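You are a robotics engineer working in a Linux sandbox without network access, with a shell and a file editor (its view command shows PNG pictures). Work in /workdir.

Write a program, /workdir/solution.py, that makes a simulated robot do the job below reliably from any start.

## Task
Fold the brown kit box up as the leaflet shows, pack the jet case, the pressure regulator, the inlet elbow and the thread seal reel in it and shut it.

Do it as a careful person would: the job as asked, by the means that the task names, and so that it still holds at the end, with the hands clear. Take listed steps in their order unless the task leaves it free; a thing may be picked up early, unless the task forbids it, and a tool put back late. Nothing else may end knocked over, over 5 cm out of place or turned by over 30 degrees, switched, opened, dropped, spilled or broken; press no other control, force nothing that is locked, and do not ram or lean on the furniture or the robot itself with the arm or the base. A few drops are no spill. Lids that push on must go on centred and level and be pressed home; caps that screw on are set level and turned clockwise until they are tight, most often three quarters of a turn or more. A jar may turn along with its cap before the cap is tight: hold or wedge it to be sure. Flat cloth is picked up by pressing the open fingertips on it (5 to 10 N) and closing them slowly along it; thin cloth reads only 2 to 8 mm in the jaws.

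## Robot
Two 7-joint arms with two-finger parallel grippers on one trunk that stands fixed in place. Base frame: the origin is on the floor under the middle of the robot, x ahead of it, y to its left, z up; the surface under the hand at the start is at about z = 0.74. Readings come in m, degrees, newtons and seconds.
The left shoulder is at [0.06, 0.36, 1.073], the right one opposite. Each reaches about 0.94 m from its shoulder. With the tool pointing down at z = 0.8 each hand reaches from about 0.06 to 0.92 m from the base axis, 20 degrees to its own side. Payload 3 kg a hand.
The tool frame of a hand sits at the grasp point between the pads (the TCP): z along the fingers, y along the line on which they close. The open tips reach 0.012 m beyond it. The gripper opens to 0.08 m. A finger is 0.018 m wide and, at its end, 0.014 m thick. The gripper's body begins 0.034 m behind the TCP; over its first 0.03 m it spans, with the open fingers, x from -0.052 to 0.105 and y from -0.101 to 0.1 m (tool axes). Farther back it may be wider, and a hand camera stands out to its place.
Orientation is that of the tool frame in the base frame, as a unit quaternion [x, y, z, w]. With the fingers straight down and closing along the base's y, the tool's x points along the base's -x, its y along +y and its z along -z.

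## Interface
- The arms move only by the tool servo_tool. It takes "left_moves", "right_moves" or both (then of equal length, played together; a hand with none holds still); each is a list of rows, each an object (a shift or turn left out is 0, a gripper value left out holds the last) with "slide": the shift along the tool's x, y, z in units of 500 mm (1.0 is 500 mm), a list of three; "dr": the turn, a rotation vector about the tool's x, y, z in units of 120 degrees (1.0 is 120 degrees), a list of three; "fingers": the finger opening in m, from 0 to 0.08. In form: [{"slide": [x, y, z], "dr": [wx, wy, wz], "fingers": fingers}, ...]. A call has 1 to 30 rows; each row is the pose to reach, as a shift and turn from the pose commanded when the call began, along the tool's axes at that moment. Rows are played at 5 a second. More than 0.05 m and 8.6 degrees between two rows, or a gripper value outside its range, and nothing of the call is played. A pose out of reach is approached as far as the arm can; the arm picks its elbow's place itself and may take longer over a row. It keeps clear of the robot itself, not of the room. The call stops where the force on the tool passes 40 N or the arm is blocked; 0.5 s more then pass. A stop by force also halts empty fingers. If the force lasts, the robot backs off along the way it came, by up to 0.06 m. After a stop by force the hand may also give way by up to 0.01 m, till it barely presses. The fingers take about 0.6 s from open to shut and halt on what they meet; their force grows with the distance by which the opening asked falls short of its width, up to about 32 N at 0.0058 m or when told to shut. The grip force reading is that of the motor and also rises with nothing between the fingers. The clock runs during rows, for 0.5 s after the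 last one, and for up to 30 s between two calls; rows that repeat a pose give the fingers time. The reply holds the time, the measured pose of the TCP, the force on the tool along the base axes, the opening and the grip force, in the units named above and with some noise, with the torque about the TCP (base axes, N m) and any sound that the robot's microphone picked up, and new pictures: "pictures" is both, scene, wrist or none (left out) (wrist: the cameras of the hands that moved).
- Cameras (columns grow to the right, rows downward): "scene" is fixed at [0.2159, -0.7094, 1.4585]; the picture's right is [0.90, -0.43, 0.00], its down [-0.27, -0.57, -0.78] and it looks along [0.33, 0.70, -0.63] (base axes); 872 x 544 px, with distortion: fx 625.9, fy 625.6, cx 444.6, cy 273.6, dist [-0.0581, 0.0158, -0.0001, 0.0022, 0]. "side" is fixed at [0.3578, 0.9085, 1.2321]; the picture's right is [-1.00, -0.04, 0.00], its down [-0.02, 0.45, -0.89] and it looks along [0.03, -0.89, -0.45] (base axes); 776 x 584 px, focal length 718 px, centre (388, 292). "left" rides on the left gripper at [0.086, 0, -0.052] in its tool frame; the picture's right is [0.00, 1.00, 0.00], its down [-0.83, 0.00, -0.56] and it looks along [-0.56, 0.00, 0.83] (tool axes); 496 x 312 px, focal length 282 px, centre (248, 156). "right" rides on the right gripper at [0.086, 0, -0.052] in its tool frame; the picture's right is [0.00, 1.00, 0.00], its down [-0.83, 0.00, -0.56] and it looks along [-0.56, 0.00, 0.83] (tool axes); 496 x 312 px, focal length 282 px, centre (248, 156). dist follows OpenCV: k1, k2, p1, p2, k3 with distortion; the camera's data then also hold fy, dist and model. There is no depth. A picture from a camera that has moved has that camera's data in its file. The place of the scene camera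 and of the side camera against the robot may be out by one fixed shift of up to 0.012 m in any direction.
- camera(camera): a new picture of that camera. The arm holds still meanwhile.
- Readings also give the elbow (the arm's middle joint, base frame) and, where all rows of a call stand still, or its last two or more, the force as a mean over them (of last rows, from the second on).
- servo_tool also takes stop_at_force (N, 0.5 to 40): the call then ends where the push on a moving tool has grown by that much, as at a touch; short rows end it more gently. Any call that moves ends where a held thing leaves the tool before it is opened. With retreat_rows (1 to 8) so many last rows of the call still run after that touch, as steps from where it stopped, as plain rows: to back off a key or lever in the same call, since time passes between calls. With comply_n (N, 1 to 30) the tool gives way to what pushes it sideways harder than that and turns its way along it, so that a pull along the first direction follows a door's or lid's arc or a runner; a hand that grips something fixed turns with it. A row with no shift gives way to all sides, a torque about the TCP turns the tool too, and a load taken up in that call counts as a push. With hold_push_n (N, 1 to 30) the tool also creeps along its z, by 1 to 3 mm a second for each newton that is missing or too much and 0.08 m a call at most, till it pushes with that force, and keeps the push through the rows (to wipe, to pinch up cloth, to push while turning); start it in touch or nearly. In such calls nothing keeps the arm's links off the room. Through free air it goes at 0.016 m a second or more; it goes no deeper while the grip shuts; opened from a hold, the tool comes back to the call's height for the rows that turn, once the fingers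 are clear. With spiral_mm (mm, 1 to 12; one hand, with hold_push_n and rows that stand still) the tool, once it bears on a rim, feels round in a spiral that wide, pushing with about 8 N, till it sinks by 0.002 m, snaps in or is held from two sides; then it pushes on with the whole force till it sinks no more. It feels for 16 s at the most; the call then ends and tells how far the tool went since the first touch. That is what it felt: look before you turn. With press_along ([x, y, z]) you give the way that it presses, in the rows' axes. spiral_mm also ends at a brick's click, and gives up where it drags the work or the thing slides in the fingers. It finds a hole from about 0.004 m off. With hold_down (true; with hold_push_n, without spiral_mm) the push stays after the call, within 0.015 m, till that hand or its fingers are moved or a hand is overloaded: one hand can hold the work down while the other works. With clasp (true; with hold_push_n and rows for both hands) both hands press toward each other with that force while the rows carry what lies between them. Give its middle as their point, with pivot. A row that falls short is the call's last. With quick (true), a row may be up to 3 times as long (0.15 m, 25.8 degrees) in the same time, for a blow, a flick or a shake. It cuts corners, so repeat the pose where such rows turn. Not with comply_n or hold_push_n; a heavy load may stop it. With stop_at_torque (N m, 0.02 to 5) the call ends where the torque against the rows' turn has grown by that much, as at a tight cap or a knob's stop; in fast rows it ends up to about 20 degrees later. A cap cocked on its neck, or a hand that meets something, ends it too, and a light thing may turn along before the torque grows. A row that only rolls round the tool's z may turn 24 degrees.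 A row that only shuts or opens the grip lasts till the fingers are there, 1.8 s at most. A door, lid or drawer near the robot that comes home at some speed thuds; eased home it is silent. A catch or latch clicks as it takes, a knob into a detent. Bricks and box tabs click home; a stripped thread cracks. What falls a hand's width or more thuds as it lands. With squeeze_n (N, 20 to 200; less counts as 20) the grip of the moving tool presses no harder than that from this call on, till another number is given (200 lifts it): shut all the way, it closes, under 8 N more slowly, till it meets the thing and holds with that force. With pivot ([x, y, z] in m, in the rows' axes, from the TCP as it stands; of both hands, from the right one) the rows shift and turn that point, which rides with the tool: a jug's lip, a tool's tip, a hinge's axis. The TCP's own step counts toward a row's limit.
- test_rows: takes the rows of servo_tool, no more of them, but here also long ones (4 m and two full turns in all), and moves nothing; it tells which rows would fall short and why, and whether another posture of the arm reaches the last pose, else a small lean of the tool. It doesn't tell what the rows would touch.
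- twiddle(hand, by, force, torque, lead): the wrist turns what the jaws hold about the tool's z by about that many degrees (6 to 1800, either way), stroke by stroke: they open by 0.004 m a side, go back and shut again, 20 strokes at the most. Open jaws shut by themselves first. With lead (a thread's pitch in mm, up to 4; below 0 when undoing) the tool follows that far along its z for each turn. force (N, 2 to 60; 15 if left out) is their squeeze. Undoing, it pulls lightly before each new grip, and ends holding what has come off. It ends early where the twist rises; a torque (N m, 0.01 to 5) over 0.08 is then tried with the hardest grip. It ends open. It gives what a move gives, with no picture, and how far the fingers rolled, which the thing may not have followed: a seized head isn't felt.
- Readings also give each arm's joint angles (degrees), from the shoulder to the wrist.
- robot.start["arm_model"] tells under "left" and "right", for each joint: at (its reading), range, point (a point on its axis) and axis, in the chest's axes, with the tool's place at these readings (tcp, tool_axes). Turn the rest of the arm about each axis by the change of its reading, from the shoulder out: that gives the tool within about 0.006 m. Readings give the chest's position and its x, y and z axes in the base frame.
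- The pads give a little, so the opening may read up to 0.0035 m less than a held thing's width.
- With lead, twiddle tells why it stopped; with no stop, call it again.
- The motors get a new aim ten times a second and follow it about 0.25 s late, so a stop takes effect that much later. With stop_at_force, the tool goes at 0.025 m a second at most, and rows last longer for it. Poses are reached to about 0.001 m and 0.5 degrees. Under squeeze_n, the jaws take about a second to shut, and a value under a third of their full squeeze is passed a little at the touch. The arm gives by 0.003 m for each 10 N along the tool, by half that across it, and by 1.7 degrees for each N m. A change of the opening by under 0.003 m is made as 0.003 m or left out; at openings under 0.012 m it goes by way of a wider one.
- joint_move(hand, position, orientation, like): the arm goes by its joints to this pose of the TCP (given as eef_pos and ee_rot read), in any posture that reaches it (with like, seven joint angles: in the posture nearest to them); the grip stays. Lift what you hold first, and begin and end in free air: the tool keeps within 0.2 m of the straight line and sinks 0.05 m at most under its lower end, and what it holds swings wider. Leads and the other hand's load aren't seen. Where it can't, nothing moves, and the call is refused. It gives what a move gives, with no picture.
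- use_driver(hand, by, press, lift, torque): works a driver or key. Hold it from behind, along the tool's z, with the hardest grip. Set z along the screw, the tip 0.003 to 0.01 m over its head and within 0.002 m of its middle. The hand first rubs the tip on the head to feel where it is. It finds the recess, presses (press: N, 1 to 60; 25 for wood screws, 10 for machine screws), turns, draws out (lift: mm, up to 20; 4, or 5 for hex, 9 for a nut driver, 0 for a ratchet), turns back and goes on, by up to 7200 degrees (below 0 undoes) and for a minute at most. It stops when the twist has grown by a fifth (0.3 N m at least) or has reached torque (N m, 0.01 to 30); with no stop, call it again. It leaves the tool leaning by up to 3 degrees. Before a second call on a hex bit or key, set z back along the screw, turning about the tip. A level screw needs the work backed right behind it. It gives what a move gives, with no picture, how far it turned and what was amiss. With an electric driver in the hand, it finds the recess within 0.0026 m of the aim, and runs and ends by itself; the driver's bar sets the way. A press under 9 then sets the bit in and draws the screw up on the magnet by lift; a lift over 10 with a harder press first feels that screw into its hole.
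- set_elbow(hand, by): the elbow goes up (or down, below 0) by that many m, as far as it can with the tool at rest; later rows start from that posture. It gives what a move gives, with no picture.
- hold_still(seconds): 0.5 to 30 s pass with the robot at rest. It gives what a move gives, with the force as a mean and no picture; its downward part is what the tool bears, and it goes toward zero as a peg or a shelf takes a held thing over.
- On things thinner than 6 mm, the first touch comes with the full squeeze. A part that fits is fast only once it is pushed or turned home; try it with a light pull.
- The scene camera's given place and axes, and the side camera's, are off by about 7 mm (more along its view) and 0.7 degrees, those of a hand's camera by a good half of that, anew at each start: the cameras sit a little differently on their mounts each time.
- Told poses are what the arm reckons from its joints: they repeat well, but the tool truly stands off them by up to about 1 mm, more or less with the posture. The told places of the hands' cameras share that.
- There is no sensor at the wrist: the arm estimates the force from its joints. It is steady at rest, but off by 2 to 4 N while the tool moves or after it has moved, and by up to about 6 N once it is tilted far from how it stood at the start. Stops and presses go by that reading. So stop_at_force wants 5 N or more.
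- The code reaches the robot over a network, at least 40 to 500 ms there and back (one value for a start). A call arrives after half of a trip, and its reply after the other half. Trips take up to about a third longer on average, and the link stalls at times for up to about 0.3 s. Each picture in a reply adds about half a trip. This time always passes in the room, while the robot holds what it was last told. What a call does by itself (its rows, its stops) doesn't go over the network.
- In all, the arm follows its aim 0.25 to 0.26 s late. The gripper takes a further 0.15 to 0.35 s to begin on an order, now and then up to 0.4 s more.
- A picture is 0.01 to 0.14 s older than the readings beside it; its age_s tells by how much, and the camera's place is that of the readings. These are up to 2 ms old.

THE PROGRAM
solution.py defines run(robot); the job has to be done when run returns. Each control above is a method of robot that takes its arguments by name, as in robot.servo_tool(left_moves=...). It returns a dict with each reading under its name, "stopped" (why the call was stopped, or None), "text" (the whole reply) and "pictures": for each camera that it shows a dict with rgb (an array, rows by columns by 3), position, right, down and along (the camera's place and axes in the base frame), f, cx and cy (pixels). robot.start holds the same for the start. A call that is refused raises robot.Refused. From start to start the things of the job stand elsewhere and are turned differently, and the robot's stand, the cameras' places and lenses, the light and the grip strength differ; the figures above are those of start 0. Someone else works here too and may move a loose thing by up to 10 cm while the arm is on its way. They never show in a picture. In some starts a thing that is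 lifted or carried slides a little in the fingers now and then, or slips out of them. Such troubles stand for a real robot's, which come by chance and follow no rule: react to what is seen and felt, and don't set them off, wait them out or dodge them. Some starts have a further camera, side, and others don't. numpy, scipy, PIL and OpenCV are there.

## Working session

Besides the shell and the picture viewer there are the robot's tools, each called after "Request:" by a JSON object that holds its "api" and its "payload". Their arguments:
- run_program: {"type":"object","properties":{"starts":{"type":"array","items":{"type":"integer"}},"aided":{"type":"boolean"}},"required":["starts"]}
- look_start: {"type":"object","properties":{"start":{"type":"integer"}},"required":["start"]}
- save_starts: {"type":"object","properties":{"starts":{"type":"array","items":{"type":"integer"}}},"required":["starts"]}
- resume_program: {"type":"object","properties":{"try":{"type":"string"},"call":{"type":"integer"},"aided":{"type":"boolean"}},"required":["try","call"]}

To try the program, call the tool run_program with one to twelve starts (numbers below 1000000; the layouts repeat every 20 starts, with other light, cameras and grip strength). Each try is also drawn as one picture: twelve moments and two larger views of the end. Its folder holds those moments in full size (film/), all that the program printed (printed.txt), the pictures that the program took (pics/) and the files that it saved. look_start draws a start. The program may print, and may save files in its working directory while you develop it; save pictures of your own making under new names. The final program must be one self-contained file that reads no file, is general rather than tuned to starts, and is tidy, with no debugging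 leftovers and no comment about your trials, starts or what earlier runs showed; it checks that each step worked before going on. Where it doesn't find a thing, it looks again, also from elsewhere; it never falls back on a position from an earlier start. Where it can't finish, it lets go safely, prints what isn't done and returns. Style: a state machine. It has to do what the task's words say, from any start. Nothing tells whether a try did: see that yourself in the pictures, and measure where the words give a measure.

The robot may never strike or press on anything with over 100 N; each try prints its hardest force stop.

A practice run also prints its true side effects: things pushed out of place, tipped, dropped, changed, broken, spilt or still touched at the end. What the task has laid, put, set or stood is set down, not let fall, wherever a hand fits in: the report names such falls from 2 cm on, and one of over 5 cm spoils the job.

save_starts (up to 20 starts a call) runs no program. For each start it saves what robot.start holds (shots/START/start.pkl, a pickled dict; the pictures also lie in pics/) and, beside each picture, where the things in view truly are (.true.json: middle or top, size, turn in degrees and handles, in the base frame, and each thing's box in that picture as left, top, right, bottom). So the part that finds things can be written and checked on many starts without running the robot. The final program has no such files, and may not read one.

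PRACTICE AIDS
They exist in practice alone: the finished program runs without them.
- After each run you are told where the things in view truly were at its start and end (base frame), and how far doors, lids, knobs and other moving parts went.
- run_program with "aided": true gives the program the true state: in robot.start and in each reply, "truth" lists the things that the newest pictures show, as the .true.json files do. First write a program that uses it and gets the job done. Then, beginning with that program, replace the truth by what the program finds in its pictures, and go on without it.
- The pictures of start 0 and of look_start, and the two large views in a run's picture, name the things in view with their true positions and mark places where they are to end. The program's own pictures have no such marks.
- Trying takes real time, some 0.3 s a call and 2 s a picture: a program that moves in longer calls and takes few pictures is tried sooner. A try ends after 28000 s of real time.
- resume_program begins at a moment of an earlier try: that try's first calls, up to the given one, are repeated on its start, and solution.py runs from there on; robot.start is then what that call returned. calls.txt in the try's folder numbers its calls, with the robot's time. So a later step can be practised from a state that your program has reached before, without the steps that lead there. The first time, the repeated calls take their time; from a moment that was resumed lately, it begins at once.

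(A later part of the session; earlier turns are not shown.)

```bash
cd /workdir; cat p6_job.py
```

```text
# ---------------------------------------------------------------- the job

POSE = {'x': 0.01, 'y': 0.01, 'yaw': 3}                 # how far a loose box may be from where it was
FROM_BACK = rot(X, -40) @ upright(-Y)                   # a hand that holds down and leans out of the way
FROM_FRONT = rot(X, 40) @ upright(Y)
REST = {hand: Pose(vec(0.48, 0.42 * side, TABLE + 0.3), DOWN) for hand, side in SIDE.items()}
ON_WALL = rot(X, 38) @ upright(-Y)
WALL_TOP = vec(0, -0.075, 0.053)
LID = FLAP_Y - LID_Y
FLAP = FLAP_EDGE - FLAP_Y
WING = 0.0425
HANDLE_X = 0.05                                         # where the flap is pinched
STRIP = [{'front': float(front), 'top': min(bend, 90.0), 'inner': max(bend - 90.0, 0.0)}
         for front in range(0, 91, 6) for bend in range(0, 181, 15)]
LOCKED = {'front': 89.0, 'top': 88.0, 'inner': 91.0}
COVER = [{'back': 0.0, 'lid': 0.0, crease: float(angle), 'flap': float(flap)}
         for crease in ('back', 'lid') for angle in range(0, 61, 3) for flap in range(0, 91, 10)]
AJAR = [{'back': float(back), 'lid': float(lid), 'flap': 88.0 if back + lid > 165 else 50.0}
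        for back in range(12, 89, 4) for lid in range(2, back + 9, 6)]
PART_TIP = 0.008                                        # height of the finger tips over a part's foot
LOW, OVER = 0.032, 0.068                                # how high a part is carried over the table and over the box


def arc(radius, start, end, spacing=5):
    return [(radius * cos(a), radius * sin(a)) for a in np.linspace(start, end, int(abs(end - start) / spacing) + 2)]


def on_strip(front, bend, along):
    """How far out from the base and how high a point of the inner wall is."""
    return WALL * cos(front) + along * cos(front + bend), WALL * sin(front) + along * sin(front + bend)


def on_lid(slope, wall, along, out=0.0):
    """A point of the lid, given the slope of the lid and of the back wall."""
    return vec(0, BASE_Y + 0.051 * cos(wall) + along * cos(slope) - out * sin(slope),
               0.001 + 0.051 * sin(wall) + along * sin(slope) + out * cos(slope))


def flap_way(slope):
    """How the back hand presses a raised lid and then its flap flat, with the fingers clear of the flap's edge."""
    stages = [(s, s + 55) for s in np.linspace(slope, 0, 5)] + [(0, flap) for flap in (45, 35, 25, 15)]
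    return [(on_lid(s, s, LID) + 0.032 * vec(0, cos(flap), sin(flap)), rot(X, -np.clip(78 - flap, 0, 40)) @ upright(-Y))
            for s, flap in stages]


class Skills:
    """What the states are made of: looking, holding down, folding and carrying."""

    def __init__(self, robot):
        self.arms = Arms(robot)
        self.mounts = {hand: np.zeros(6) for hand in HANDS}
        self.box = self.site = None
        self.parts = {}             # name: (place, turn)
        self.packed = []
        self.load = None            # (hand, part, pose in which it was picked)
        self.visits = dict.fromkeys(STEPS, 0)
        self.holding = set()        # the hands that press the box down
        self.scans = ()             # the creases that the present step may leave at any angle

    @property
    def front(self):
        return 'right' if self.box.flip > 0 else 'left'

    @property
    def back(self):
        return 'left' if self.box.flip > 0 else 'right'

    def own_end(self, hand):
        return Y if hand == self.back else -Y

    def at(self, point, axes, offset=(0, 0, TIP), opening=None, step=FAST):
        """The pose that puts the tool's point offset on a point of the box frame."""
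        return Pose(self.box.world(vec(*point) - axes @ vec(*offset)),
                    self.box.axes() @ axes @ np.diag([1, self.box.flip, 1]), opening, step)

    def travel(self, goals):
        for hand in set(goals) & self.holding:
            self.lift_off(hand)
        self.arms.travel(goals, max(0.10, self.box.height() + 0.05) if self.box else 0.15)

    def rest(self, *hands):
        """Take hands out of each other's way."""
        goals = {hand: REST[hand] for hand in hands if np.linalg.norm(self.arms.aim[hand].place - REST[hand].place) > 0.005}
        if goals:
            self.travel(goals)
        for hand in goals:
            self.arms.mend_posture(hand)

    # looking

    def look(self, hand):
        return View(self.arms.picture(hand), hand, self.mounts, self.arms.width(hand))

    def overview(self, spread=0.3):
        views = []
        for lean, x, z in ((30, 0.50, 1.17), (8, 0.52, 1.15)):
            self.travel({hand: Pose(vec(x, spread * SIDE[hand], z), rot(Y, lean) @ DOWN, 0.0) for hand in HANDS})
            views += [self.look(hand) for hand in HANDS]
        return views

    def track(self, views, *scans):
        """Bring the model up to date.  Each scan lists the angles at which some creases may be."""
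        scanned = {name for candidates in scans for name in candidates[0]}
        pose = {key: slack * (0.4 if self.holding else 1) for key, slack in POSE.items()}
        box = fit_box(views, self.box, pose, (0.015, 0.008, 0.004), unknown=scanned)[0]
        for candidates in scans:
            box = likeliest(views, box, candidates, self.site)
        creases = {name: 4 for name in PANELS if abs(box.state[name]) > 2 or name in scanned}
        box, agreeing = fit_box(views, box, {**pose, **creases}, (0.008, 0.004, 0.002))
        if agreeing < 20 or share_of_table(views, box) > 0.06:
            raise Trouble('the box is not where it was')
        self.box = box

    def viewpoint(self, hand, point, axes):
        """A pose over a point of the box frame, kept far enough from the shoulder to be easy for the arm."""
        pose = self.at(point, axes, opening=0.0)
        away = (pose.place - SHOULDER[hand]) * (1, 1, 0)
        return pose._replace(place=pose.place + unit(away) * max(0, 0.37 - np.linalg.norm(away)))

    def inspect(self, *scans):
        """Look at the whole box from both ends."""
        self.scans = scans
        height = max(0.16, self.box.height() + 0.07)
        self.travel({self.front: self.viewpoint(self.front, (-0.02, -0.16, height), rot(Z, 60) @ DOWN),
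                     self.back: self.viewpoint(self.back, (-0.02, 0.28, height), rot(Z, -60) @ DOWN)})
        for hand in HANDS:
            self.arms.mend_posture(hand)
        self.track([self.look(hand) for hand in HANDS], *scans)

    def check(self, hand, point, *scans):
        """Look at some creases with one hand, from over a point of the box frame."""
        self.travel({hand: self.viewpoint(hand, point, upright(self.own_end(hand)))})
        view = self.look(hand)
        self.track([view], *scans)
        return view

    def expect(self, crease, least, complaint):
        if self.box.state[crease] < least:
            raise Trouble(complaint)

    # holding down

    def on_tips(self, point, axes, step):
        """The pose that puts the lower edges of both open finger tips on a point."""
        return self.at(point, axes, (HALF if axes[2, 0] < -0.01 else -HALF, 0, TIP), OPEN, step)

    def hold_down(self, hand, point, axes, way=(), push=24):
        """Press on a point with both finger tips, coming by way of some other (point, axes)."""
        point = vec(*point)
        way = [*way, (point + Z * 0.008, axes)]
        self.travel({hand: self.on_tips(*way[0], FAST).shifted(Z * 0.02)._replace(opening=OPEN)})
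        depth = 0.005
        self.arms.move(hand, *[self.on_tips(*place, 0.012) for place in way],
                       *[self.on_tips(point + Z * z, axes, step) for z, step in ((0.002, 0.002), (-0.002, 0.001), (-depth, 0.002))])
        while self.arms.force(hand)[2] < push - 2.5 and depth < 0.015:
            depth += min((push - self.arms.force(hand)[2]) / 3000, 0.004)
            self.arms.move(hand, self.on_tips(point - Z * depth, axes, 0.002))
        if self.arms.force(hand)[2] < push / 2:
            raise Trouble('the box is not under the hand')
        self.holding.add(hand)

    def lift_off(self, hand):
        self.holding.remove(hand)
        self.arms.move(hand, self.arms.aim[hand].shifted(Z * 0.014, 0.005))

    def hold_tray(self):
        """The front hand presses the front wall down, along the arc on which the tray may have tipped."""
        if self.front not in self.holding:
            self.hold_down(self.front, WALL_TOP, ON_WALL, [(WALL_TOP + (0, 0.009, 0.022), ON_WALL)], 22)

    # folding

    def finger(self, crease, out, camera_side, opening=OPEN):
        """A function that puts the inner edge of the outer finger tip so far out and up from a crease."""
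        axes = rot(np.cross(Z, out), np.degrees(0.0025 / opening)) @ upright(camera_side)
        edge = (0, np.sign(axes[:, 1] @ out) * opening / 2, TIP)
        return lambda u, z, step=0.01: self.at(crease + out * u + Z * (z + 0.0005), axes, edge, opening, step)

    def catch_edge(self, hand, finger, u, z, push):
        """Press a finger pad against the edge at u and z with that force.  Returns how far in it was sent."""
        height = z - 0.005 if z > 0.013 else -0.001
        self.travel({hand: finger(u + 0.008, height + 0.013, FAST)})
        self.arms.move(hand, finger(u + 0.008, height + 0.004, 0.005), finger(u + 0.008, height, 0.001),
                       finger(u + 0.004, height, 0.002))
        outward = unit(finger(1, 0).place - finger(0, 0).place)
        free, overlap = self.arms.force(hand) @ outward, 0.004
        while True:
            self.arms.move(hand, finger(u - overlap, height, 0.002))
            lack = push + free - self.arms.force(hand) @ outward
            if lack < 1.5 or overlap > 0.011:
                return overlap
            overlap += min(lack / 2500, 0.003)

    def raise_edge(self, hand, name, finger, length, viewpoint):
        """Lift a flat panel by the friction of a finger pad on its edge, till it stays off the table."""
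        for _ in range(7):
            if self.box.state[name] > 22:
                return
            overlap = self.catch_edge(hand, finger, length, 0, 0.75 / length)
            way = [(length - np.interp(angle, (20, 45), (overlap, 0.005))) * vec(cos(angle), sin(angle))
                   for angle in range(0, 71, 5)]
            self.arms.move(hand, *[finger(*p) for p in way], finger(0.6 * length, length + 0.005),
                           finger(length + 0.007, length + 0.005, FAST))
            self.check(hand, viewpoint, angles(name, 0, 60))
        self.expect(name, 22, 'a panel does not come off the table')

    def stand_up(self, hand, name, finger, length, angle=90):
        """Hook a raised panel by its edge and bring it upright."""
        start = np.clip(self.box.state[name] - 10, 18, 60)
        way = [(u, z - 0.011) for u, z in arc(length, start, angle, 8)]
        self.travel({hand: finger(way[0][0] + 0.01, way[0][1], FAST)})
        self.arms.move(hand, *[finger(*p) for p in way])

    def fold_over(self, hand, finger, length, lowest):
        """Push an upright panel inward and down to that height, from where it springs back to upright."""
        radius = length - 0.012
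        self.arms.move(hand, *[finger(u + 0.001, z + 0.002, 0.008) for u, z in arc(radius, 90, 156, 12)])
        for z in np.arange(0.013, 0.002, -0.002):
            self.arms.move(hand, finger(-radius, z, 0.002))
            if (self.arms.measured(hand).place[2] < finger(-radius, lowest).place[2]
                    or np.linalg.norm(self.arms.force(hand)) > 30):
                break
        self.arms.wait(0.5)
        self.arms.move(hand, *[finger(u + 0.002, z + 0.004, 0.015) for u, z in arc(radius + 0.004, 165, 65, 20)],
                       finger(0.025, length + 0.02, FAST))

    def fold_side(self, s):
        hand, name, length = self.back, ('side', s), SIDE_EDGE - SIDE_X
        viewpoint = (0, 0.2, 0.16)
        ears = [{('ear', s, -1): float(angle), ('ear', s, 1): float(angle)} for angle in range(-48, 1, 4)]
        self.inspect(angles(name, 0, 100), ears)
        if self.box.state[name] > 78:
            return
        self.hold_down(self.front, (-0.02 * s, -0.123, CARD), rot(X, 45) @ upright(Y), push=29)
        self.check(hand, viewpoint)
        finger = self.finger(vec(s * SIDE_X, -0.017, 0), s * X, Y)
        self.raise_edge(hand, name, finger, length, viewpoint)
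        self.stand_up(hand, name, finger, length)
        self.fold_over(hand, finger, length, 0.0175)
        self.box = self.box.but({name: 88.0, **ears[6]})
        self.check(hand, viewpoint, angles(name, 30, 100), ears)
        self.expect(name, 76, 'a side does not stay up')

    def fold_ear(self, s, e):
        """Pinch an ear and turn it well past square.  A back ear that stood out would block the back wall."""
        hand = self.front
        peak, seconds = (156, 4.0) if e > 0 else (152, 1.0)

        def pose(angle, opening=0.0):
            along = vec(-s * sin(angle), e * cos(angle), 0)
            return self.at(vec(s * SIDE_X, e * EAR_Y, 0.033) + 0.05 * along, upright(s * along), opening=opening, step=0.02)

        now = self.box.state['ear', s, e]
        start = np.clip(now, 15, 70)
        self.travel({hand: pose(min(now, 70), 0.07)._replace(axes=pose(start).axes)})
        self.arms.move(hand, pose(start, 0.05))
        self.pinch_card(hand)
        self.arms.move(hand, *[pose(angle) for angle in np.linspace(start, peak, 19)])
        self.arms.wait(seconds)
        self.arms.move(hand, *[pose(angle) for angle in np.linspace(peak - 8, 96, 8)])
        self.arms.grip(hand, 0.03)
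        self.box = self.box.but({('ear', s, e): 87.0})

    def on_flap(self, slope, tilt, opening=None, out=0.03, stretch=0.0):
        """The pose that pinches the flap, tilted toward the tray, with lid and back wall at that slope."""
        lean = rot(X, tilt)
        return self.at(on_lid(slope, slope, LID + stretch) + lean @ Z * out + X * HANDLE_X, lean @ DOWN, (0, 0, 0), opening, 0.02)

    def take_flap(self):
        """The front hand holds the lid on the table; the back hand stands the flap up and pinches it."""
        hand, viewpoint = self.back, (0, 0.33, 0.13)
        self.inspect(COVER)
        if self.box.state['back'] + self.box.state['lid'] > 12:
            self.flatten_cover()
        self.hold_down(self.front, (-0.01, 0.155, CARD), FROM_FRONT)
        self.box = self.box.but({'back': 0.0, 'lid': 0.0})
        self.check(hand, viewpoint, angles('flap', 0, 70))
        finger = self.finger(vec(HANDLE_X, FLAP_Y, 0), Y, -X, 0.06)
        self.raise_edge(hand, 'flap', finger, FLAP, viewpoint)
        self.stand_up(hand, 'flap', finger, FLAP)
        self.arms.move(hand, finger(0.001, 0.02), self.on_flap(0, 0, 0.03))
        self.pinch_card(hand)

    def crease_flap(self, slope):
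        """Bend the pinched flap only so far that it will still press on the front wall from inside."""
        self.arms.move(self.back, *[self.on_flap(slope, slope + bend, stretch=0.001) for bend in range(-17, 16, 8)])
        self.arms.wait(1.0)
        self.arms.move(self.back, *[self.on_flap(slope, slope + bend) for bend in (2, -10, -22)])
< truncated lines 289-471 >
...= search_box(views, [Box(0, 0, yaw, flip) for flip in (1, -1) for yaw in range(-90, 90, 3)])
                self.track(views)
                break
            except Trouble:
                self.box = None
        else:
            raise Trouble('the blank cannot be found')
        self.site = Site(views, self.box)
        self.search_parts(PARTS, views)
        return 'calibrate'

    def calibrate(self):
        """Measure how the cameras sit on the hands, from views of the flat blank with the wrists turned."""
        views = []
        for yaw, x, height in ((-90, 0, 0.2), (-90, 0, 0.08), (0, -0.08, 0.2), (60, -0.04, 0.13)):
            self.travel({hand: Pose(self.box.world((x, y, height + TIP)), rot(Z, yaw * SIDE[hand]) @ DOWN, OPEN)
                         for hand, y in ((self.front, -0.14), (self.back, 0.26))})
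            views += [self.look(hand) for hand in HANDS]
        box, agreeing = fit_box(views, self.box, POSE, (0.02, 0.012, 0.006, 0.003, 0.002), HANDS)
        if agreeing < 200 or max(share_of_table([view], box) for view in views) > 0.06:
            self.mounts.update({hand: np.zeros(6) for hand in HANDS})
            raise Trouble('the blank has moved')
        self.box = box
        return 'clear'

    def clear(self):
        """Set aside the parts that lie where the box is to be folded."""
        zone = self.work_zone()
        in_the_way = [name for name, (place, _) in self.parts.items() if ROOM.read(zone, place) < 0.042]
        if not in_the_way:
            return 'near_side'
        name = max(in_the_way, key=lambda key: abs(self.parts[key][0][1]))
        hand = 'left' if self.free_spot(name, zone)[1] > 0 else 'right'
        self.rest(*[other for other in HANDS if other != hand])
        self.pick(hand, name)
        spot, grip = self.free_spot(name, zone), self.arms.aim[hand]
        goal = Pose(vec(*spot, grip.place[2]) + DOWN @ grip.axes.T @ vec(*(grip.place[:2] - self.parts[name][0]), 0), DOWN)
        self.carry(grip.shifted(Z * LOW, 0.016), goal.shifted(Z * LOW, 0.03))
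        self.set_down(goal)
        return 'clear'

    def near_side(self):
        self.fold_side(-1)
        return 'shift'

    def shift(self):
        self.inspect()
        if self.near_work_place(1.5):
            return 'far_side'
        self.slide_to_work_place()
        return 'shift'

    def far_side(self):
        self.fold_side(1)
        return 'ears'

    def ears(self):
        names = [('ear', s, e) for e in (-1, 1) for s in (1, -1)]
        self.inspect(*[angles(name, -48, 95) for name in names])
        left = [name for name in names if self.box.state[name] < 60]
        if left:
            self.hold_down(self.back, (0, 0.265, CARD), FROM_BACK)
            for _, s, e in left:
                self.fold_ear(s, e)
            return 'ears'
        return 'front_wall'

    def front_wall(self):
        """Raise the front wall by the inner wall's edge, pushing so that it creases at the wall top."""
        hand, viewpoint = self.front, (0, -0.2, 0.17)
        finger = self.finger(vec(0, -BASE_Y, 0), -Y, -X)
        self.inspect(STRIP)
        self.hold_down(self.back, (0, 0.122, CARD), FROM_BACK, push=16)
        for _ in range(4):
            self.check(hand, viewpoint, STRIP)
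            if self.box.state['front'] > 18 and self.box.state['top'] + self.box.state['inner'] > 28:
                return 'roll_over'
            _, y, z = self.box.spot('inner', 0, FRONT_EDGE)
            self.catch_edge(hand, finger, -y - BASE_Y, z, 8)
            way = arc(0.1, 0, 40) + [on_strip(*p) for p in (
                (25, 45, 0.051), (35, 70, 0.05), (47, 86, 0.049), (58, 88, 0.048))]
            self.arms.move(hand, *[finger(*p) for p in way if p[1] > z - 0.013 or p[0] < 0])
            self.arms.wait(0.5)
            self.arms.move(hand, finger(0.03, 0.09, 0.015), finger(0.08, 0.105, 0.03))
            self.box = self.box.but({'front': 30.0, 'top': 45.0})
        raise Trouble('the front wall does not come up')

    def roll_over(self):
        """One finger stands the front wall up, the other rolls the inner wall over the ears; then the tabs go home."""
        hand, viewpoint = self.front, (0, -0.2, 0.17)

        def astride(y, z, tilt, gap, opening=None, step=0.008):
            return self.at((0, y, z), rot(X, tilt) @ DOWN, (0, -gap / 2, TIP), gap if opening is None else opening, step)

        if self.back not in self.holding:
            return 'front_wall'
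        if self.box.state['front'] < 80:
            self.arms.clicks = 0
        bend = self.box.state['top'] + self.box.state['inner']
        rolled = self.visits['roll_over'] > 1 and (85 < bend < 135 or self.box.state['front'] > 75)
        span = OPEN if rolled else 0.06         # the upper finger passes over an inner wall that is already rolled
        height = np.clip(self.box.spot('front', 0, -LID_Y)[2] - 0.002, 0.016, 0.028)
        self.travel({hand: astride(-0.21, height, 40, span, step=0.03)})
        self.arms.move(hand, *[astride(*p) for p in (
            (-0.15, height, 40, span), (-0.081, 0.028, 40, span), (-0.081, 0.03, 25, 0.052), (-0.081, 0.03, 15, 0.044),
            (-0.081, 0.024, 0, 0.034), (-0.081, 0.018, 0, 0.024), (-0.0825, 0.014, 0, 0.024))])
        for y, gap in ((-0.082, 0.02), (-0.081, 0.016), (-0.080, 0.012)):       # a sudden grip would jerk the box
            self.arms.move(hand, astride(y, 0.014, 0, gap))
        for y, z, tilt, gap in ((-0.080, 0.014, 0, 0.012), (-0.081, 0.015, -5, 0.008), (-0.083, 0.016, -10, 0.008),
                                (-0.083, 0.011, -10, 0.008)):
            self.arms.move(hand, astride(y, z, tilt, gap, 0.0))
            self.arms.wait(0.5)
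            if self.arms.clicks >= 2:
                break
        x, y, _ = self.box.world(Y * (self.box.local(self.arms.measured(hand).place) - WALL_TOP))
        self.box = self.box.but({'x': x, 'y': y, **LOCKED})         # the wall is where the fingers hold it
        self.arms.grip(hand, 0.03)
        self.hold_down(hand, WALL_TOP + Y * 0.0015, ON_WALL, push=27)
        self.check(hand, viewpoint, STRIP)
        if self.box.state['front'] < 80 or (self.arms.clicks < 2 and self.visits['roll_over'] < 3):
            print('The tabs have not clicked home.')
            return 'roll_over'
        self.box = self.box.but(LOCKED)
        return 'back_wall'

    def back_wall(self):
        self.take_flap()
        self.lift_cover()
        self.check_cover()
        return 'wings'

    def wings(self):
        hand = self.front
        if hand not in self.holding:
            self.inspect(COVER, *[angles(('wing', s), 0, 100) for s in (1, -1)])
        self.flatten_cover()
        for s in (1, -1):
            name, viewpoint = ('wing', s), (0.04 * s, 0.09, 0.16)
            finger = self.finger(vec(s * WING_X, 0.208, 0), s * X, -Y)
            self.check(hand, viewpoint, angles(name, 0, 100))
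            if self.box.state[name] < 85:
                self.raise_edge(hand, name, finger, WING, viewpoint)
                self.stand_up(hand, name, finger, WING)
                self.fold_over(hand, finger, WING, 0.007)
                self.box = self.box.but({name: 96.0})
                self.check(hand, viewpoint, angles(name, 30, 110))
            self.expect(name, 85, 'a wing does not stay in')
        return 'flap'

    def flap(self):
        self.take_flap()
        self.crease_flap(0)
        self.arms.grip(self.back, 0.05)
        self.inspect(COVER)
        self.expect('flap', 40, 'the flap does not stay in')
        return 'pack'

    def pack(self):
        """Put the next part in its place, carrying it low till it nears the box."""
        if self.packed:
            self.check_packed()
        left = [name for name in PARTS if name not in self.packed]
        if not left:
            return 'raise_lid'
        name, kind = left[0], PARTS[left[0]]
        hand = 'left' if self.parts[name][0][1] > self.box.state['y'] + 0.1 * self.box.flip else 'right'
        self.rest(*[other for other in HANDS if other != hand])
        self.pick(hand, name)
        grip, place = self.arms.aim[hand], self.parts[name][0]
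        goal = self.at((*kind.slot, CARD + PART_TIP), upright(self.own_end(hand)) if kind.across else DOWN)
        goal = goal.shifted(goal.axes @ grip.axes.T @ vec(*(grip.place[:2] - place), 0))
        x, y, _ = self.box.local(grip.place)
        gate = Pose(self.box.world((0, 0.37 if hand == self.back else -0.14, PART_TIP + TIP)), goal.axes)
        low = [] if abs(x) < 0.15 and -0.14 < y < 0.37 else [gate.shifted(Z * LOW, 0.03)]
        self.carry(grip.shifted(Z * LOW, 0.016), *low, (gate if low else grip).shifted(Z * OVER, 0.03),
                   goal.shifted(Z * OVER, 0.03), goal.shifted(Z * OVER))
        self.set_down(goal)
        self.packed.append(name)
        return 'pack'

    def raise_lid(self):
        """Bring the lid so far off the table that a finger gets behind it."""
        self.take_flap()
        self.lift_cover()
        self.crease_flap(30)
        self.check_cover()
        self.expect('flap', 40, 'the flap does not stay in')
        return 'shut'

    def shut(self):
        """The back hand swings the lid over; the front hand steadies the tray and tucks the flap in."""
        front, back = self.front, self.back

        def behind(slope, wall, along, lean=42, step=0.015):
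            edge = HALF if slope + lean > 180 else -HALF
            return self.at(on_lid(slope, wall, along, -0.001), rot(X, -lean) @ upright(Y), (edge, 0, TIP), 0.07, step)

        def tuck(y, z, lean=19, step=0.01):
            return self.at((0, y, z), rot(X, lean) @ upright(-Y), (-HALF, 0, TIP), OPEN, step)

        if front not in self.holding:
            self.inspect(AJAR)
            if self.box.state['back'] < 18:
                return 'raise_lid'
            self.hold_tray()
        if self.box.state['back'] + self.box.state['lid'] < 60:
            way = [behind(19, 19, 0.22, 45, 0.03), behind(19, 19, 0.14, 45, 0.02), *[behind(*p, 45) for p in (
                (35, 35, 0.135), (50, 50, 0.13), (65, 65, 0.125), (80, 80, 0.115), (88, 88, 0.09), (92, 90, 0.075),
                (102, 90, 0.07), (110, 90, 0.07), (120, 90, 0.07))]]
        else:
            # A lid that has been shut before is pushed at its hinge, or its wings would land on the ears.
            way = [behind(20, 20, 0.06).shifted(Z * 0.017), *[behind(wall + 45, wall, 0.014, step=0.008) for wall in range(50, 91, 10)],
                   behind(135, 90, 0.04, step=0.008)]
        self.travel({back: way[0]})
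        self.arms.move(back, *way[1:], behind(135, 90, 0.07))
        self.lift_off(front)
        self.arms.move(front, tuck(-0.125, 0.08, 30, 0.03), tuck(-0.125, 0.08))
        self.arms.move(back, *[behind(slope, 90, 0.054, step=0.005) for slope in (140, 150, 158)])
        self.arms.move(front, *[tuck(*p) for p in ((-0.10, 0.075), (-0.091, 0.073), (-0.087, 0.068), (-0.082, 0.065),
                                                   (-0.076, 0.063), (-0.069, 0.062), (-0.063, 0.061))])
        self.arms.play({back: [behind(slope, 90, 0.054, step=0.002) for slope in (167, 173)],
                        front: [tuck(-0.064, 0.061), tuck(-0.069, 0.061)]})
        if np.linalg.norm(self.arms.force(back)) > 18:
            raise Trouble('the flap is caught on the front wall')
        self.arms.move(front, tuck(-0.1, 0.075), tuck(-0.2, 0.12, step=FAST))
        self.arms.move(back, behind(177, 90, 0.054, 25, 0.004), behind(180, 90, 0.054, 15, 0.004))
        for _ in range(2 * self.visits['verify']):
            self.arms.wait(30)          # a lid that has sprung open is held till its creases have eased
        self.arms.move(back, self.arms.aim[back].shifted(Z * 0.02, 0.004))
        self.box = self.box.but({'back': 89.0, 'lid': 90.0, 'flap': 88.0, ('wing', 1): 92.0, ('wing', -1): 92.0})
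        return 'verify'

    def verify(self):
        self.inspect(AJAR)
        if self.box.state['back'] + self.box.state['lid'] < 172:
            print('The lid does not stay shut.')
            return 'shut'
        self.rest(*HANDS)
        return None

    def let_go(self):
        """Put a held part back, open the fingers and draw both hands up and away."""
        if self.load:
            hand, name, grip = self.load
            self.arms.wait(1.0)
            if self.arms.width(hand) > 0.3 * PARTS[name].width:
                now = self.arms.aim[hand]
                self.carry(now.shifted(Z * (grip.place[2] + OVER - now.place[2]), 0.02), grip.shifted(Z * OVER, 0.03))
                self.set_down(grip)
            self.load = None
        for hand in sorted(HANDS, key=lambda key: key in self.holding):     # a hand that holds the box down goes last
            among_parts = self.packed and np.all(np.abs(self.box.local(self.arms.aim[hand].place)) < (0.09, 0.07, 0.045))
            self.arms.grip(hand, min(OPEN, self.arms.width(hand) + 0.01) if among_parts else OPEN)
            self.rest(hand)

    def relocate(self):
        """Find the box again, wherever it has got to."""
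        views = self.overview()
        yaw = self.box.state['yaw']
        self.box = search_box(views, [self.box.but({'yaw': yaw + turn}) for turn in range(-45, 46, 3)])
        self.track(views, *self.scans)

    def run(self, state='survey'):
        troubled = False
        while state:
            self.visits[state] += 1
            if self.visits[state] > (16 if state in ('clear', 'pack') else 6):
                return self.give_up(state)
            try:
                if troubled:
                    self.let_go()
                    if self.box:
                        self.relocate()
                    if state in IN_PLACE and not self.near_work_place(4):
                        self.slide_to_work_place()
                    troubled = False
                state = getattr(self, state)()
            except (Trouble, self.arms.robot.Refused) as trouble:
                print(f'{STEPS[state]}: {trouble}')
                troubled = True
        print('The box is folded, packed and shut.')

    def give_up(self, state):
        try:
            self.let_go()
        except (Trouble, self.arms.robot.Refused) as trouble:
            print(f'letting go: {trouble}')
        print('Not done:', ', '.join(list(STEPS.values())[list(STEPS).index(state):]))


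STEPS = {'survey': 'finding the things', 'calibrate': 'measuring the blank', 'clear': 'making room',
         'near_side': 'the near side', 'shift': 'placing the blank', 'far_side': 'the far side', 'ears': 'the ears',
         'front_wall': 'the front wall', 'roll_over': 'locking the front wall',
         'back_wall': 'the back wall', 'wings': 'the wings', 'flap': 'the flap',
         'pack': 'packing', 'raise_lid': 'raising the lid', 'shut': 'shutting the lid', 'verify': 'checking the lid'}
IN_PLACE = list(STEPS)[list(STEPS).index('far_side'):list(STEPS).index('shut')]


def run(robot):
    Job(robot).run()
```

```bash
cd /workdir; sed -n 286,475p p6_job.py
```

```text
        self.arms.move(self.back, *[self.on_flap(slope, slope + bend, stretch=0.001) for bend in range(-17, 16, 8)])
        self.arms.wait(1.0)
        self.arms.move(self.back, *[self.on_flap(slope, slope + bend) for bend in (2, -10, -22)])
        self.box = self.box.but({'flap': 55.0})

    def lift_cover(self):
        """Raise the back wall by the pinched flap and let it down as far as it springs back."""
        # Holding the flap open spares the lid's crease, so that it is the back wall's that gives.
        self.arms.move(self.back, self.on_flap(0, -22))
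        self.travel({self.front: self.at((0, -0.12, 0.12), ON_WALL)})
        self.hold_tray()
        way = [self.on_flap(slope, np.interp(slope, (24, 80), (-24, 10)), stretch=np.interp(slope, (30, 60), (0.002, 0)))
               for slope in range(8, 89, 8)]
        self.arms.move(self.back, *way)
        self.arms.wait(1.0)
        self.arms.move(self.back, *way[-2:2:-1])
        self.box = self.box.but({'back': 30.0, 'flap': 36.0})

    def flatten_cover(self):
        """The back hand presses lid and flap onto the table and stays on the flap."""
        slope = self.box.state['back'] + self.box.state['lid']
        if slope > 4:
            self.hold_tray()
        self.hold_down(self.back, (0, 0.308, CARD), FROM_BACK, flap_way(slope), 29)
        self.box = self.box.but({'back': 0.0, 'lid': 0.0, 'flap': 0.0})

    def check_cover(self):
        """Let go of the flap and see from the near side that the back wall keeps the lid off the table."""
        self.arms.grip(self.back, 0.05)
        self.travel({self.back: self.viewpoint(self.back, (-0.07, 0.19, 0.23), DOWN)})
        self.track([self.look(self.back)], COVER)
        self.expect('back', 18, 'the back wall is not creased')

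    def pinch_card(self, hand):
        self.arms.grip(hand, 0.0)
        if not 0.001 < self.arms.width(hand) < 0.005:
            raise Trouble('the card is not between the fingers')

    def near_work_place(self, tolerance):
        goal = self.site.work_place(self.box.flip)
        return all(abs(self.box.state[key] - goal.state[key]) < tolerance * POSE[key] for key in POSE)

    def slide_to_work_place(self):
        """Slide the box by its near side to where both hands can work all round it."""
        hand, handle = self.back, (-SIDE_X - 0.001, 0.025, 0.027)
        goal = self.site.work_place(self.box.flip)
        self.rest(self.front)
        self.travel({hand: self.at(handle, upright(Y), opening=0.05, step=0.02)})
        self.pinch_card(hand)
        self.box = self.box.but({key: goal.state[key] for key in POSE})
        self.arms.move(hand, self.at(handle, upright(Y), step=0.01))
        self.arms.grip(hand, 0.04)

    # the parts

    def note_parts(self, views, grid):
        found = {}
        for view in views:
            for name, sighting in find_parts(view, self.box, self.site, grid).items():
                if name not in found or sighting[0] < found[name][0]:
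                    found[name] = sighting
        self.parts.update({name: sighting[1:] for name, sighting in found.items()})
        return found

    def search_parts(self, names, views=()):
        """Look over the whole table, from one place after another, till those parts are found."""
        missing = set(names) - set(self.note_parts(views, TABLE_GRID))
        for spread in (0.3, 0.45, 0.18):
            if missing:
                missing -= set(self.note_parts(self.overview(spread), TABLE_GRID))
        if missing:
            raise Trouble(f'the {" and the ".join(sorted(missing))} cannot be found')

    def choose_grip(self, hand, name):
        """The pose over a part that keeps fingers and hand farthest from everything else."""
        kind, (place, turn) = PARTS[name], self.parts[name]
        standing = [face for slab in self.box.slabs().values() for face in slab if face[:, 2].max() > TABLE + 0.012]
        to_box = ROOM.distance_to(ROOM.paint(standing))
        others = [other for key, (other, _) in self.parts.items() if key != name]
        best = None
        for point, direction in kind.grips:
            for yaw in wrap(turn + direction - 90 + vec(0, 180)):
                inward = wrap(SIDE[hand] * yaw + 35) - 35
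                axes = rot(Z, yaw) @ DOWN
                centre = vec(*place, TABLE + PART_TIP + TIP) + rot(Z, turn) @ vec(*point, 0)
                fingers = centre + np.outer((1, -1), axes[:, 1]) * (kind.width / 2 + 0.018)
                body = centre + np.array([(x, y, 0) for x, y in HAND_OUTLINE]) @ axes.T
                room = min([np.linalg.norm(finger[:2] - other) - 0.04 for finger in fingers for other in others] + [1])
                cost = (abs(inward + 30) / 180 + (inward > 95) * 5 + (inward < -170) * 5 + 100 * max(0, 0.015 - room)
                        + 150 * max(0, 0.025 - ROOM.read(self.site.to_stand, body).min())
                        + 10 * max(0, 0.02 - ROOM.read(to_box, fingers).min()))
                if best is None or cost < best[0]:
                    best = (cost, Pose(centre, axes))
        return best[1]

    def pick(self, hand, name):
        """Take a part from where it now is."""
        kind = PARTS[name]
        opening = min(OPEN, kind.width + 0.024)
        for _ in range(5):
            grip = self.choose_grip(hand, name)
            self.travel({hand: grip.shifted(Z * 0.085)._replace(opening=OPEN)})
            near = Grid(grip.place[:2] - 0.14, grip.place[:2] + 0.14, 0.001)
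            if name not in self.note_parts([self.look(hand)], near):
                self.search_parts([name])
                self.rest(*HANDS)
                continue
            earlier, grip = grip, self.choose_grip(hand, name)
            if np.linalg.norm(grip.place - earlier.place) < 0.012:
                break
        else:
            raise Trouble(f'the {name} is not where it was seen')
        self.arms.move(hand, grip.shifted(Z * 0.06)._replace(opening=opening), grip.shifted(Z * 0.022, 0.02))
        if self.arms.move(hand, grip._replace(step=0.005), touch=10):
            raise Trouble(f'a finger met something by the {name}')
        self.arms.grip(hand, 0.0)
        if abs(self.arms.width(hand) - kind.width) > 0.006:
            raise Trouble(f'the {name} is not between the fingers')
        self.load = (hand, name, self.arms.aim[hand])

    def carry(self, *poses, touch=None):
        """Move with the part in the fingers, noting where it gets to."""
        hand, name, _ = self.load
        before = self.arms.measured(hand)
        try:
            self.arms.move(hand, *poses, touch=touch, laden=True)
        finally:
            (place, turn), after = self.parts[name], self.arms.measured(hand)
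            swing = after.axes @ before.axes.T
            self.parts[name] = (after.place[:2] + swing[:2, :2] @ (place - before.place[:2]),
                                turn + np.degrees(np.arctan2(swing[1, 0], swing[0, 0])))
        if self.arms.width(hand) < 0.3 * PARTS[name].width:
            raise Trouble(f'the {name} slipped out')

    def set_down(self, pose):
        hand = self.load[0]
        self.carry(pose.shifted(Z * 0.016, 0.02))
        self.carry(pose.shifted(Z * 0.0005, 0.003), touch=8)
        self.load = None
        self.arms.grip(hand, min(OPEN, self.arms.width(hand) + 0.008))
        self.arms.move(hand, self.arms.aim[hand].shifted(Z * 0.03, 0.015), self.arms.aim[hand].shifted(Z * 0.08))

    def check_packed(self):
        """See that every part that was put into the box lies in its place."""
        hand, other = sorted(HANDS, key=lambda key: np.linalg.norm(self.arms.aim[key].place - self.box.origin()))
        self.rest(other)
        view = self.check(hand, 0.04 * self.own_end(hand) + 0.2 * Z)
        for name in self.packed:
            spots = self.box.world(disc(0.014) + (*PARTS[name].slot, PARTS[name].seen_at))
            if sample(foreign(view, self.box), view.project(spots)[0][None]).mean() < 0.4:
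                self.packed.remove(name)
                raise Trouble(f'the {name} is not in its place')

    def work_zone(self):
        """Distance to what the blank and the fingers will sweep while the box is folded."""
        goal = self.site.work_place(self.box.flip)
        swept = [goal.world(rectangle(-0.175, 0.175, -0.28, 0.38)), self.box.world(rectangle(-0.19, 0, -0.01, 0.06))]
        for share in np.linspace(0, 1, 8):
            swept += footprint(goal.but({key: goal.state[key] + share * (self.box.state[key] - goal.state[key])
                                         for key in POSE}))
        return ROOM.distance_to(ROOM.paint(swept))

    def free_spot(self, name, zone):
        """The nearest place for a part that is out of the way and easy to reach."""
        spots = ROOM.points
        reach = np.linalg.norm(np.abs(spots) - (0.06, 0.36), axis=-1)
        cost = np.linalg.norm(spots - self.parts[name][0], axis=-1)
        lacks = [3 * (0.06 - zone), 3 * (0.05 - self.site.to_edge), 0.13 - self.site.to_stand, 0.37 - reach,
                 reach - 0.7, 0.15 - np.abs(spots[..., 1]), 10 * (0.02 - self.site.to_edge)]
        lacks += [0.11 - np.linalg.norm(spots - place, axis=-1) for key, (place, _) in self.parts.items() if key != name]
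        cost += 30 * sum(np.maximum(lack, 0) for lack in lacks)
        return spots[np.unravel_index(np.argmin(cost), cost.shape)]


TABLE_GRID = Grid((0.15, -0.85), (0.95, 0.85), 0.002)
HAND_OUTLINE = [(0.105, 0), (-0.052, 0)] + [(x, y) for x in (-0.03, 0.03) for y in (-0.1, -0.05, 0.05, 0.1)]


class Job(Skills):
    """The state machine.  Each state looks first, does what is left of its step and names the next state."""

    def survey(self):
        for spread in (0.3, 0.18, 0.42):
            views = self.overview(spread)
            try:
                self.box = search_box(views, [Box(0, 0, yaw, flip) for flip in (1, -1) for yaw in range(-90, 90, 3)])
                self.track(views)
                break
            except Trouble:
                self.box = None
```

```bash
cd /workdir; cat p1_base.py p2_model.py p5_arms.py
```

```text
"""Fold the brown kit box as its leaflet shows, pack the four parts and shut it.

The job is a state machine (class Job).  The box is tracked as a hinged model whose outline is
matched to the hand cameras' pictures.  Box frame: origin in the middle of the base on the table,
y toward the lid, x toward the side that is farther from the robot, z up.
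"""
import re
from typing import NamedTuple

import cv2
import numpy as np
from scipy.spatial.transform import Rotation

X, Y, Z = np.eye(3)
TABLE = 0.74                    # height of the table top
TIP = 0.0122                    # finger tip beyond the TCP
HALF = 0.0088                   # half the width of a finger
CARD = 0.002                    # thickness of the card
HANDS = ('left', 'right')


class Trouble(Exception):
    """A step did not come out as it should."""


def vec(*values):
    return np.array(values, float)


def unit(v):
    return np.asarray(v, float) / np.linalg.norm(v)


def rot(axis, degrees):
    return cv2.Rodrigues(unit(axis) * np.radians(degrees))[0]


def cos(degrees):
    return np.cos(np.radians(degrees))


def sin(degrees):
    return np.sin(np.radians(degrees))


def wrap(degrees, period=360):
    return (degrees + period / 2) % period - period / 2


def turn_between(a, b):
    return np.degrees(Rotation.from_matrix(a.T @ b).as_rotvec())


def upright(camera_side):
    """Tool axes with the fingers straight down and the camera toward camera_side."""
    x = unit(camera_side)
    return np.column_stack([x, np.cross(-Z, x), -Z])


# ---------------------------------------------------------------- the box as a hinged model

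SIDE_X, EAR_Y, BASE_Y = 0.096, 0.075, 0.078         # creases, measured on the flat blank
WALL, TOP_Y, LID_Y, WING_X, FLAP_Y = 0.0506, -0.1344, 0.1287, 0.0922, 0.2762
SIDE_EDGE, FRONT_EDGE, WING_EDGE, FLAP_EDGE = 0.1467, -0.1838, 0.134, 0.319


def both_halves(half):
    return half + [(-x, y) for x, y in reversed(half)]


def make_panels():
    """name: (parent, a point of the crease, direction away from the crease, flat outline)"""
    panels = {
        'base': (None, (0, BASE_Y), (0, -1), both_halves([(SIDE_X, -BASE_Y), (SIDE_X, BASE_Y)])),
        'front': ('base', (0, -BASE_Y), (0, -1), both_halves([(SIDE_X, -BASE_Y), (SIDE_X, -LID_Y)])),
        'top': ('front', (0, -LID_Y), (0, -1), both_halves([(0.094, -LID_Y), (0.094, TOP_Y)])),
        'inner': ('top', (0, TOP_Y), (0, -1), both_halves([
            (0.094, TOP_Y), (0.091, FRONT_EDGE), (0.070, FRONT_EDGE), (0.068, -0.1865),
            (0.037, -0.1865), (0.035, FRONT_EDGE)])),
        'back': (None, (0, BASE_Y), (0, 1), both_halves([(SIDE_X, BASE_Y), (SIDE_X, LID_Y)])),
        'lid': ('back', (0, LID_Y), (0, 1), both_halves([(WING_X, LID_Y), (WING_X, FLAP_Y + 0.001)])),
        'flap': ('lid', (0, FLAP_Y), (0, 1), both_halves([(0.087, FLAP_Y), (0.075, FLAP_EDGE)]))}
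    ears = {-1: [(0.0975, EAR_Y), (0.145, EAR_Y), (0.145, 0.1175), (0.1355, 0.136), (0.0975, 0.136)],
            1: [(0.0975, EAR_Y), (0.145, EAR_Y), (0.145, 0.1135), (0.1355, 0.132), (0.0975, 0.132)]}
    wing = [(WING_X, 0.133), (0.105, 0.138), (0.117, 0.149), (0.128, 0.1685), (WING_EDGE, 0.1815),
            (WING_EDGE, 0.2543), (WING_X, 0.271)]
    side = [(SIDE_X, -EAR_Y), (SIDE_EDGE, -EAR_Y), (SIDE_EDGE, EAR_Y), (SIDE_X, EAR_Y)]
    for s in (1, -1):
        panels['side', s] = ('base', (s * SIDE_X, 0), (s, 0), [(s * x, y) for x, y in side])
        panels['wing', s] = ('lid', (s * WING_X, 0), (s, 0), [(s * x, y) for x, y in wing])
        for e, ear in ears.items():
            panels['ear', s, e] = (('side', s), (0, e * EAR_Y), (0, e), [(s * x, e * y) for x, y in ear])
    return panels


PANELS = make_panels()


def hangs_on(name, creases):
    """Whether a panel moves with one of those creases."""
    return name is not None and (name in creases or hangs_on(PANELS[name][0], creases))


def rim_samples(outline, spacing=0.005):
    """Points along a panel's rim, each with a second point a little farther along."""
    points = []
    for a, b in zip(np.array(outline), np.roll(outline, -1, axis=0)):
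        length = np.linalg.norm(b - a)
        count = int(length / spacing) if length > 0.008 else 0
        for t in (np.arange(count) + 0.5) / max(count, 1):
            points.append([a + (b - a) * t, a + (b - a) * (t + 0.001 / length)])
    return np.array(points)


RIMS = {name: rim_samples(panel[3]) for name, panel in PANELS.items()}


class Box:
    """Place, turn and crease angles of the box.  flip is -1 where its frame is a mirrored one.

    The base and the back wall both turn about the crease between them, measured from the table."""

    def __init__(self, x, y, yaw, flip):
        self.flip = flip
        self.state = {'x': x, 'y': y, 'yaw': yaw, **{name: 0.0 for name in PANELS}}

    def but(self, changes):
        other = Box(0, 0, 0, self.flip)
        other.state = {**self.state, **changes}
        return other

    def axes(self):
        return rot(Z, self.state['yaw']) @ np.diag([1, self.flip, 1])

    def origin(self):
        return vec(self.state['x'], self.state['y'], TABLE)

    def world(self, points):
        return np.asarray(points, float) @ self.axes().T + self.origin()

    def local(self, points):
        return (np.asarray(points, float) - self.origin()) @ self.axes()

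    def frames(self):
        """For each panel, the map from the flat blank to the base frame."""
        frames = {}
        for name, (parent, crease, out, _) in PANELS.items():
            axes, shift = frames[parent] if parent else (self.axes(), self.origin())
            fold = rot(vec(out[1], -out[0], 0), self.state[name])
            pivot = vec(*crease, CARD / 2)
            frames[name] = (axes @ fold, shift + axes @ (pivot - fold @ pivot))
        return frames

    def spot(self, name, x, y):
        """Where a point of the flat blank now is, in the box frame."""
        axes, shift = self.frames()[name]
        return self.local(axes @ vec(x, y, CARD / 2) + shift)

    def height(self):
        return max(slab[..., 2].max() for slab in self.slabs().values()) - TABLE

    def slabs(self):
        """For each panel, the corners of its lower and upper face in the base frame."""
        return {name: np.array([[vec(*p, z) for p in PANELS[name][3]] for z in (0, CARD)]) @ axes.T + shift
                for name, (axes, shift) in self.frames().items()}


# ---------------------------------------------------------------- the arms

SIDE = {'left': 1, 'right': -1}
DOWN = upright(-X)
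FAST = 0.045                    # metres per row in free air
OPEN = 0.08
SHOULDER = {hand: vec(0.06, 0.36 * side, 0) for hand, side in SIDE.items()}


class Pose(NamedTuple):
    place: np.ndarray           # of the TCP
    axes: np.ndarray
    opening: float = None       # None leaves the fingers as they are
    step: float = FAST          # metres per row on the way there

    def shifted(self, by, step=FAST):
        return Pose(self.place + by, self.axes, None, step)


def lean_and_yaw(axes, hand):
    """Split tool axes into a lean (rotation vector) and a yaw within that wrist's range, in radians."""
    swing = np.cross(-Z, axes[:, 2])
    lean = swing * np.arccos(np.clip(-axes[2, 2], -1, 1)) / (np.linalg.norm(swing) + 1e-12)
    level = cv2.Rodrigues(-lean)[0] @ axes
    inward = wrap(SIDE[hand] * np.degrees(np.arctan2(-level[1, 0], -level[0, 0])) + 35) - 35
    return vec(*lean[:2], np.radians(SIDE[hand] * inward))


def between(start, end, share, hand):
    turn = (1 - share) * lean_and_yaw(start.axes, hand) + share * lean_and_yaw(end.axes, hand)
    axes = cv2.Rodrigues(turn * (1, 1, 0))[0] @ cv2.Rodrigues(turn * Z)[0] @ DOWN
    return Pose(start.place + (end.place - start.place) * share, axes, end.opening)


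def rows_needed(start, end, hand):
    turn = np.degrees(lean_and_yaw(end.axes, hand) - lean_and_yaw(start.axes, hand))
    shift = np.linalg.norm(end.place - start.place)
    return int(np.ceil(max(shift / end.step, (np.linalg.norm(turn[:2]) + abs(turn[2])) / 8.3, 1) - 1e-6))


class Arms:
    """Plays paths of poses and keeps track of what each hand was last told."""

    def __init__(self, robot):
        self.robot, self.reply = robot, robot.start
        self.aim = {hand: self.measured(hand) for hand in HANDS}
        self.clicks = 0

    def measured(self, hand):
        return Pose(vec(*self.reply[f'{hand}_eef_pos']), Rotation.from_quat(self.reply[f'{hand}_ee_rot']).as_matrix())

    def width(self, hand):
        return self.reply[f'{hand}_gripper_width']

    def force(self, hand):
        return vec(*self.reply[f'{hand}_force'])

    def take(self, reply):
        self.reply = reply
        self.clicks += sum(line.count('click') for line in reply['text'].splitlines() if line.startswith('heard'))

    def wait(self, seconds):
        self.take(self.robot.hold_still(seconds=seconds))

    def picture(self, hand):
        return self.robot.camera(camera=hand)['pictures'][hand]

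    def play(self, paths, touch=None, laden=False):
        """Move the hands together through equally many poses each.

        With touch (N) the move ends where the push has grown by that much; returns whether it did.
        A laden hand is to lose nothing on the way."""
        rows = {hand: [] for hand in paths}
        for legs in zip(*[zip([self.aim[hand], *path], path) for hand, path in paths.items()]):
            count = max(rows_needed(*leg, hand) for hand, leg in zip(paths, legs))
            for hand, leg in zip(paths, legs):
                rows[hand] += [between(*leg, k / count, hand) for k in range(1, count + 1)]
        while any(rows.values()):
            count = min(self.rows_in_a_call(hand, poses) for hand, poses in rows.items())
            earlier = dict(self.aim)
            hitch = self.send({hand: poses[:count] for hand, poses in rows.items()}, touch)
            if not hitch:
                rows = {hand: poses[count:] for hand, poses in rows.items()}
                continue
            if touch and 'as was asked' in hitch:
                return True
            row = min(count, max(map(int, re.findall(r'\d+', hitch.split('(')[0])), default=count))
            if 'left the tool' in hitch and not laden:
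                # Card that slides off the fingers ends the call and lets the other hand's push go: take both up again.
                for hand in set(HANDS) - set(paths):
                    self.move(hand, earlier[hand]._replace(step=0.002))
                return self.play({hand: poses[row - 1:] for hand, poses in rows.items()}, touch)
            lack = re.search(r'short by ([\d.]+) m and ([\d.]+) degrees', hitch)
            if lack and float(lack[1]) < 0.008 and float(lack[2]) < 7:
                return self.play({hand: poses[row:] for hand, poses in rows.items()}, touch, laden)
            raise Trouble(hitch)
        return False

    def rows_in_a_call(self, hand, poses):
        too_far = [np.linalg.norm(turn_between(self.aim[hand].axes, pose.axes)) > 115 for pose in poses[:30]]
        return too_far.index(True) if any(too_far) else len(too_far)

    def send(self, rows, touch):
        """Play one call.  Returns why it ended early, or None."""
        request = {'stop_at_force': touch} if touch else {}
        for hand, poses in rows.items():
            start = self.aim[hand]
            request[f'{hand}_moves'] = [
                {'slide': ((pose.place - start.place) @ start.axes / 0.5).tolist(),
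                 'dr': (turn_between(start.axes, pose.axes) / 120).tolist(),
                 **({} if pose.opening is None else {'fingers': float(pose.opening)})} for pose in poses]
        self.take(self.robot.servo_tool(**request))
        if self.reply['stopped']:
            self.aim = {hand: self.measured(hand) for hand in HANDS}
            return self.reply['stopped']
        short = next((line for line in self.reply['text'].splitlines() if 'out of reach' in line), None)
        for hand, poses in rows.items():
            self.aim[hand] = self.measured(hand) if short else poses[-1]._replace(opening=None)
        return short

    def move(self, hand, *poses, touch=None, laden=False):
        return self.play({hand: poses}, touch, laden)

    def grip(self, hand, opening):
        self.move(hand, self.aim[hand]._replace(opening=opening))

    def travel(self, goals, height):
        """Back out along the fingers, go across with the TCP at least height above the table, and down to each hand's goal."""
        paths = {}
        for hand, goal in goals.items():
            start = self.aim[hand]
            level = TABLE + height
            paths[hand] = [start.shifted(start.axes[:, 2] / start.axes[2, 2] * max(0, level - start.place[2])),
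                           goal._replace(place=goal.place + Z * max(0, level - goal.place[2]), step=FAST), goal]
        self.play(paths)
        for hand, goal in goals.items():
            now = self.measured(hand)
            if np.linalg.norm(now.place - goal.place) > 0.0025 or np.linalg.norm(turn_between(now.axes, goal.axes)) > 1.5:
                self.aim[hand] = now
                self.move(hand, goal)
            self.raise_elbow(hand)

    def raise_elbow(self, hand):
        """An elbow that has swung sideways brings the forearms together: put it back on top."""
        place, axes = self.aim[hand][:2]
        sideways = unit(np.cross(Z, place - 0.2 * axes[:, 2] - SHOULDER[hand]))
        if abs(sideways @ (self.reply[f'{hand}_elbow'] - SHOULDER[hand])) > 0.08:
            self.take(self.robot.set_elbow(hand=hand, by=0.3))

    def mend_posture(self, hand):
        """Bring an arm whose elbow has wandered back to its easy posture, with the tool where it is."""
        if abs(self.reply[f'{hand}_joint angles'][2]) > 25:
            place, axes = self.aim[hand][:2]
            try:
                self.take(self.robot.joint_move(hand=hand, position=place.tolist(), like=[8, 0, 4, 130, 0, 50, 10],
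                                                orientation=Rotation.from_matrix(axes).as_quat().tolist()))
            except self.robot.Refused:
                return
            self.aim[hand] = self.measured(hand)
```

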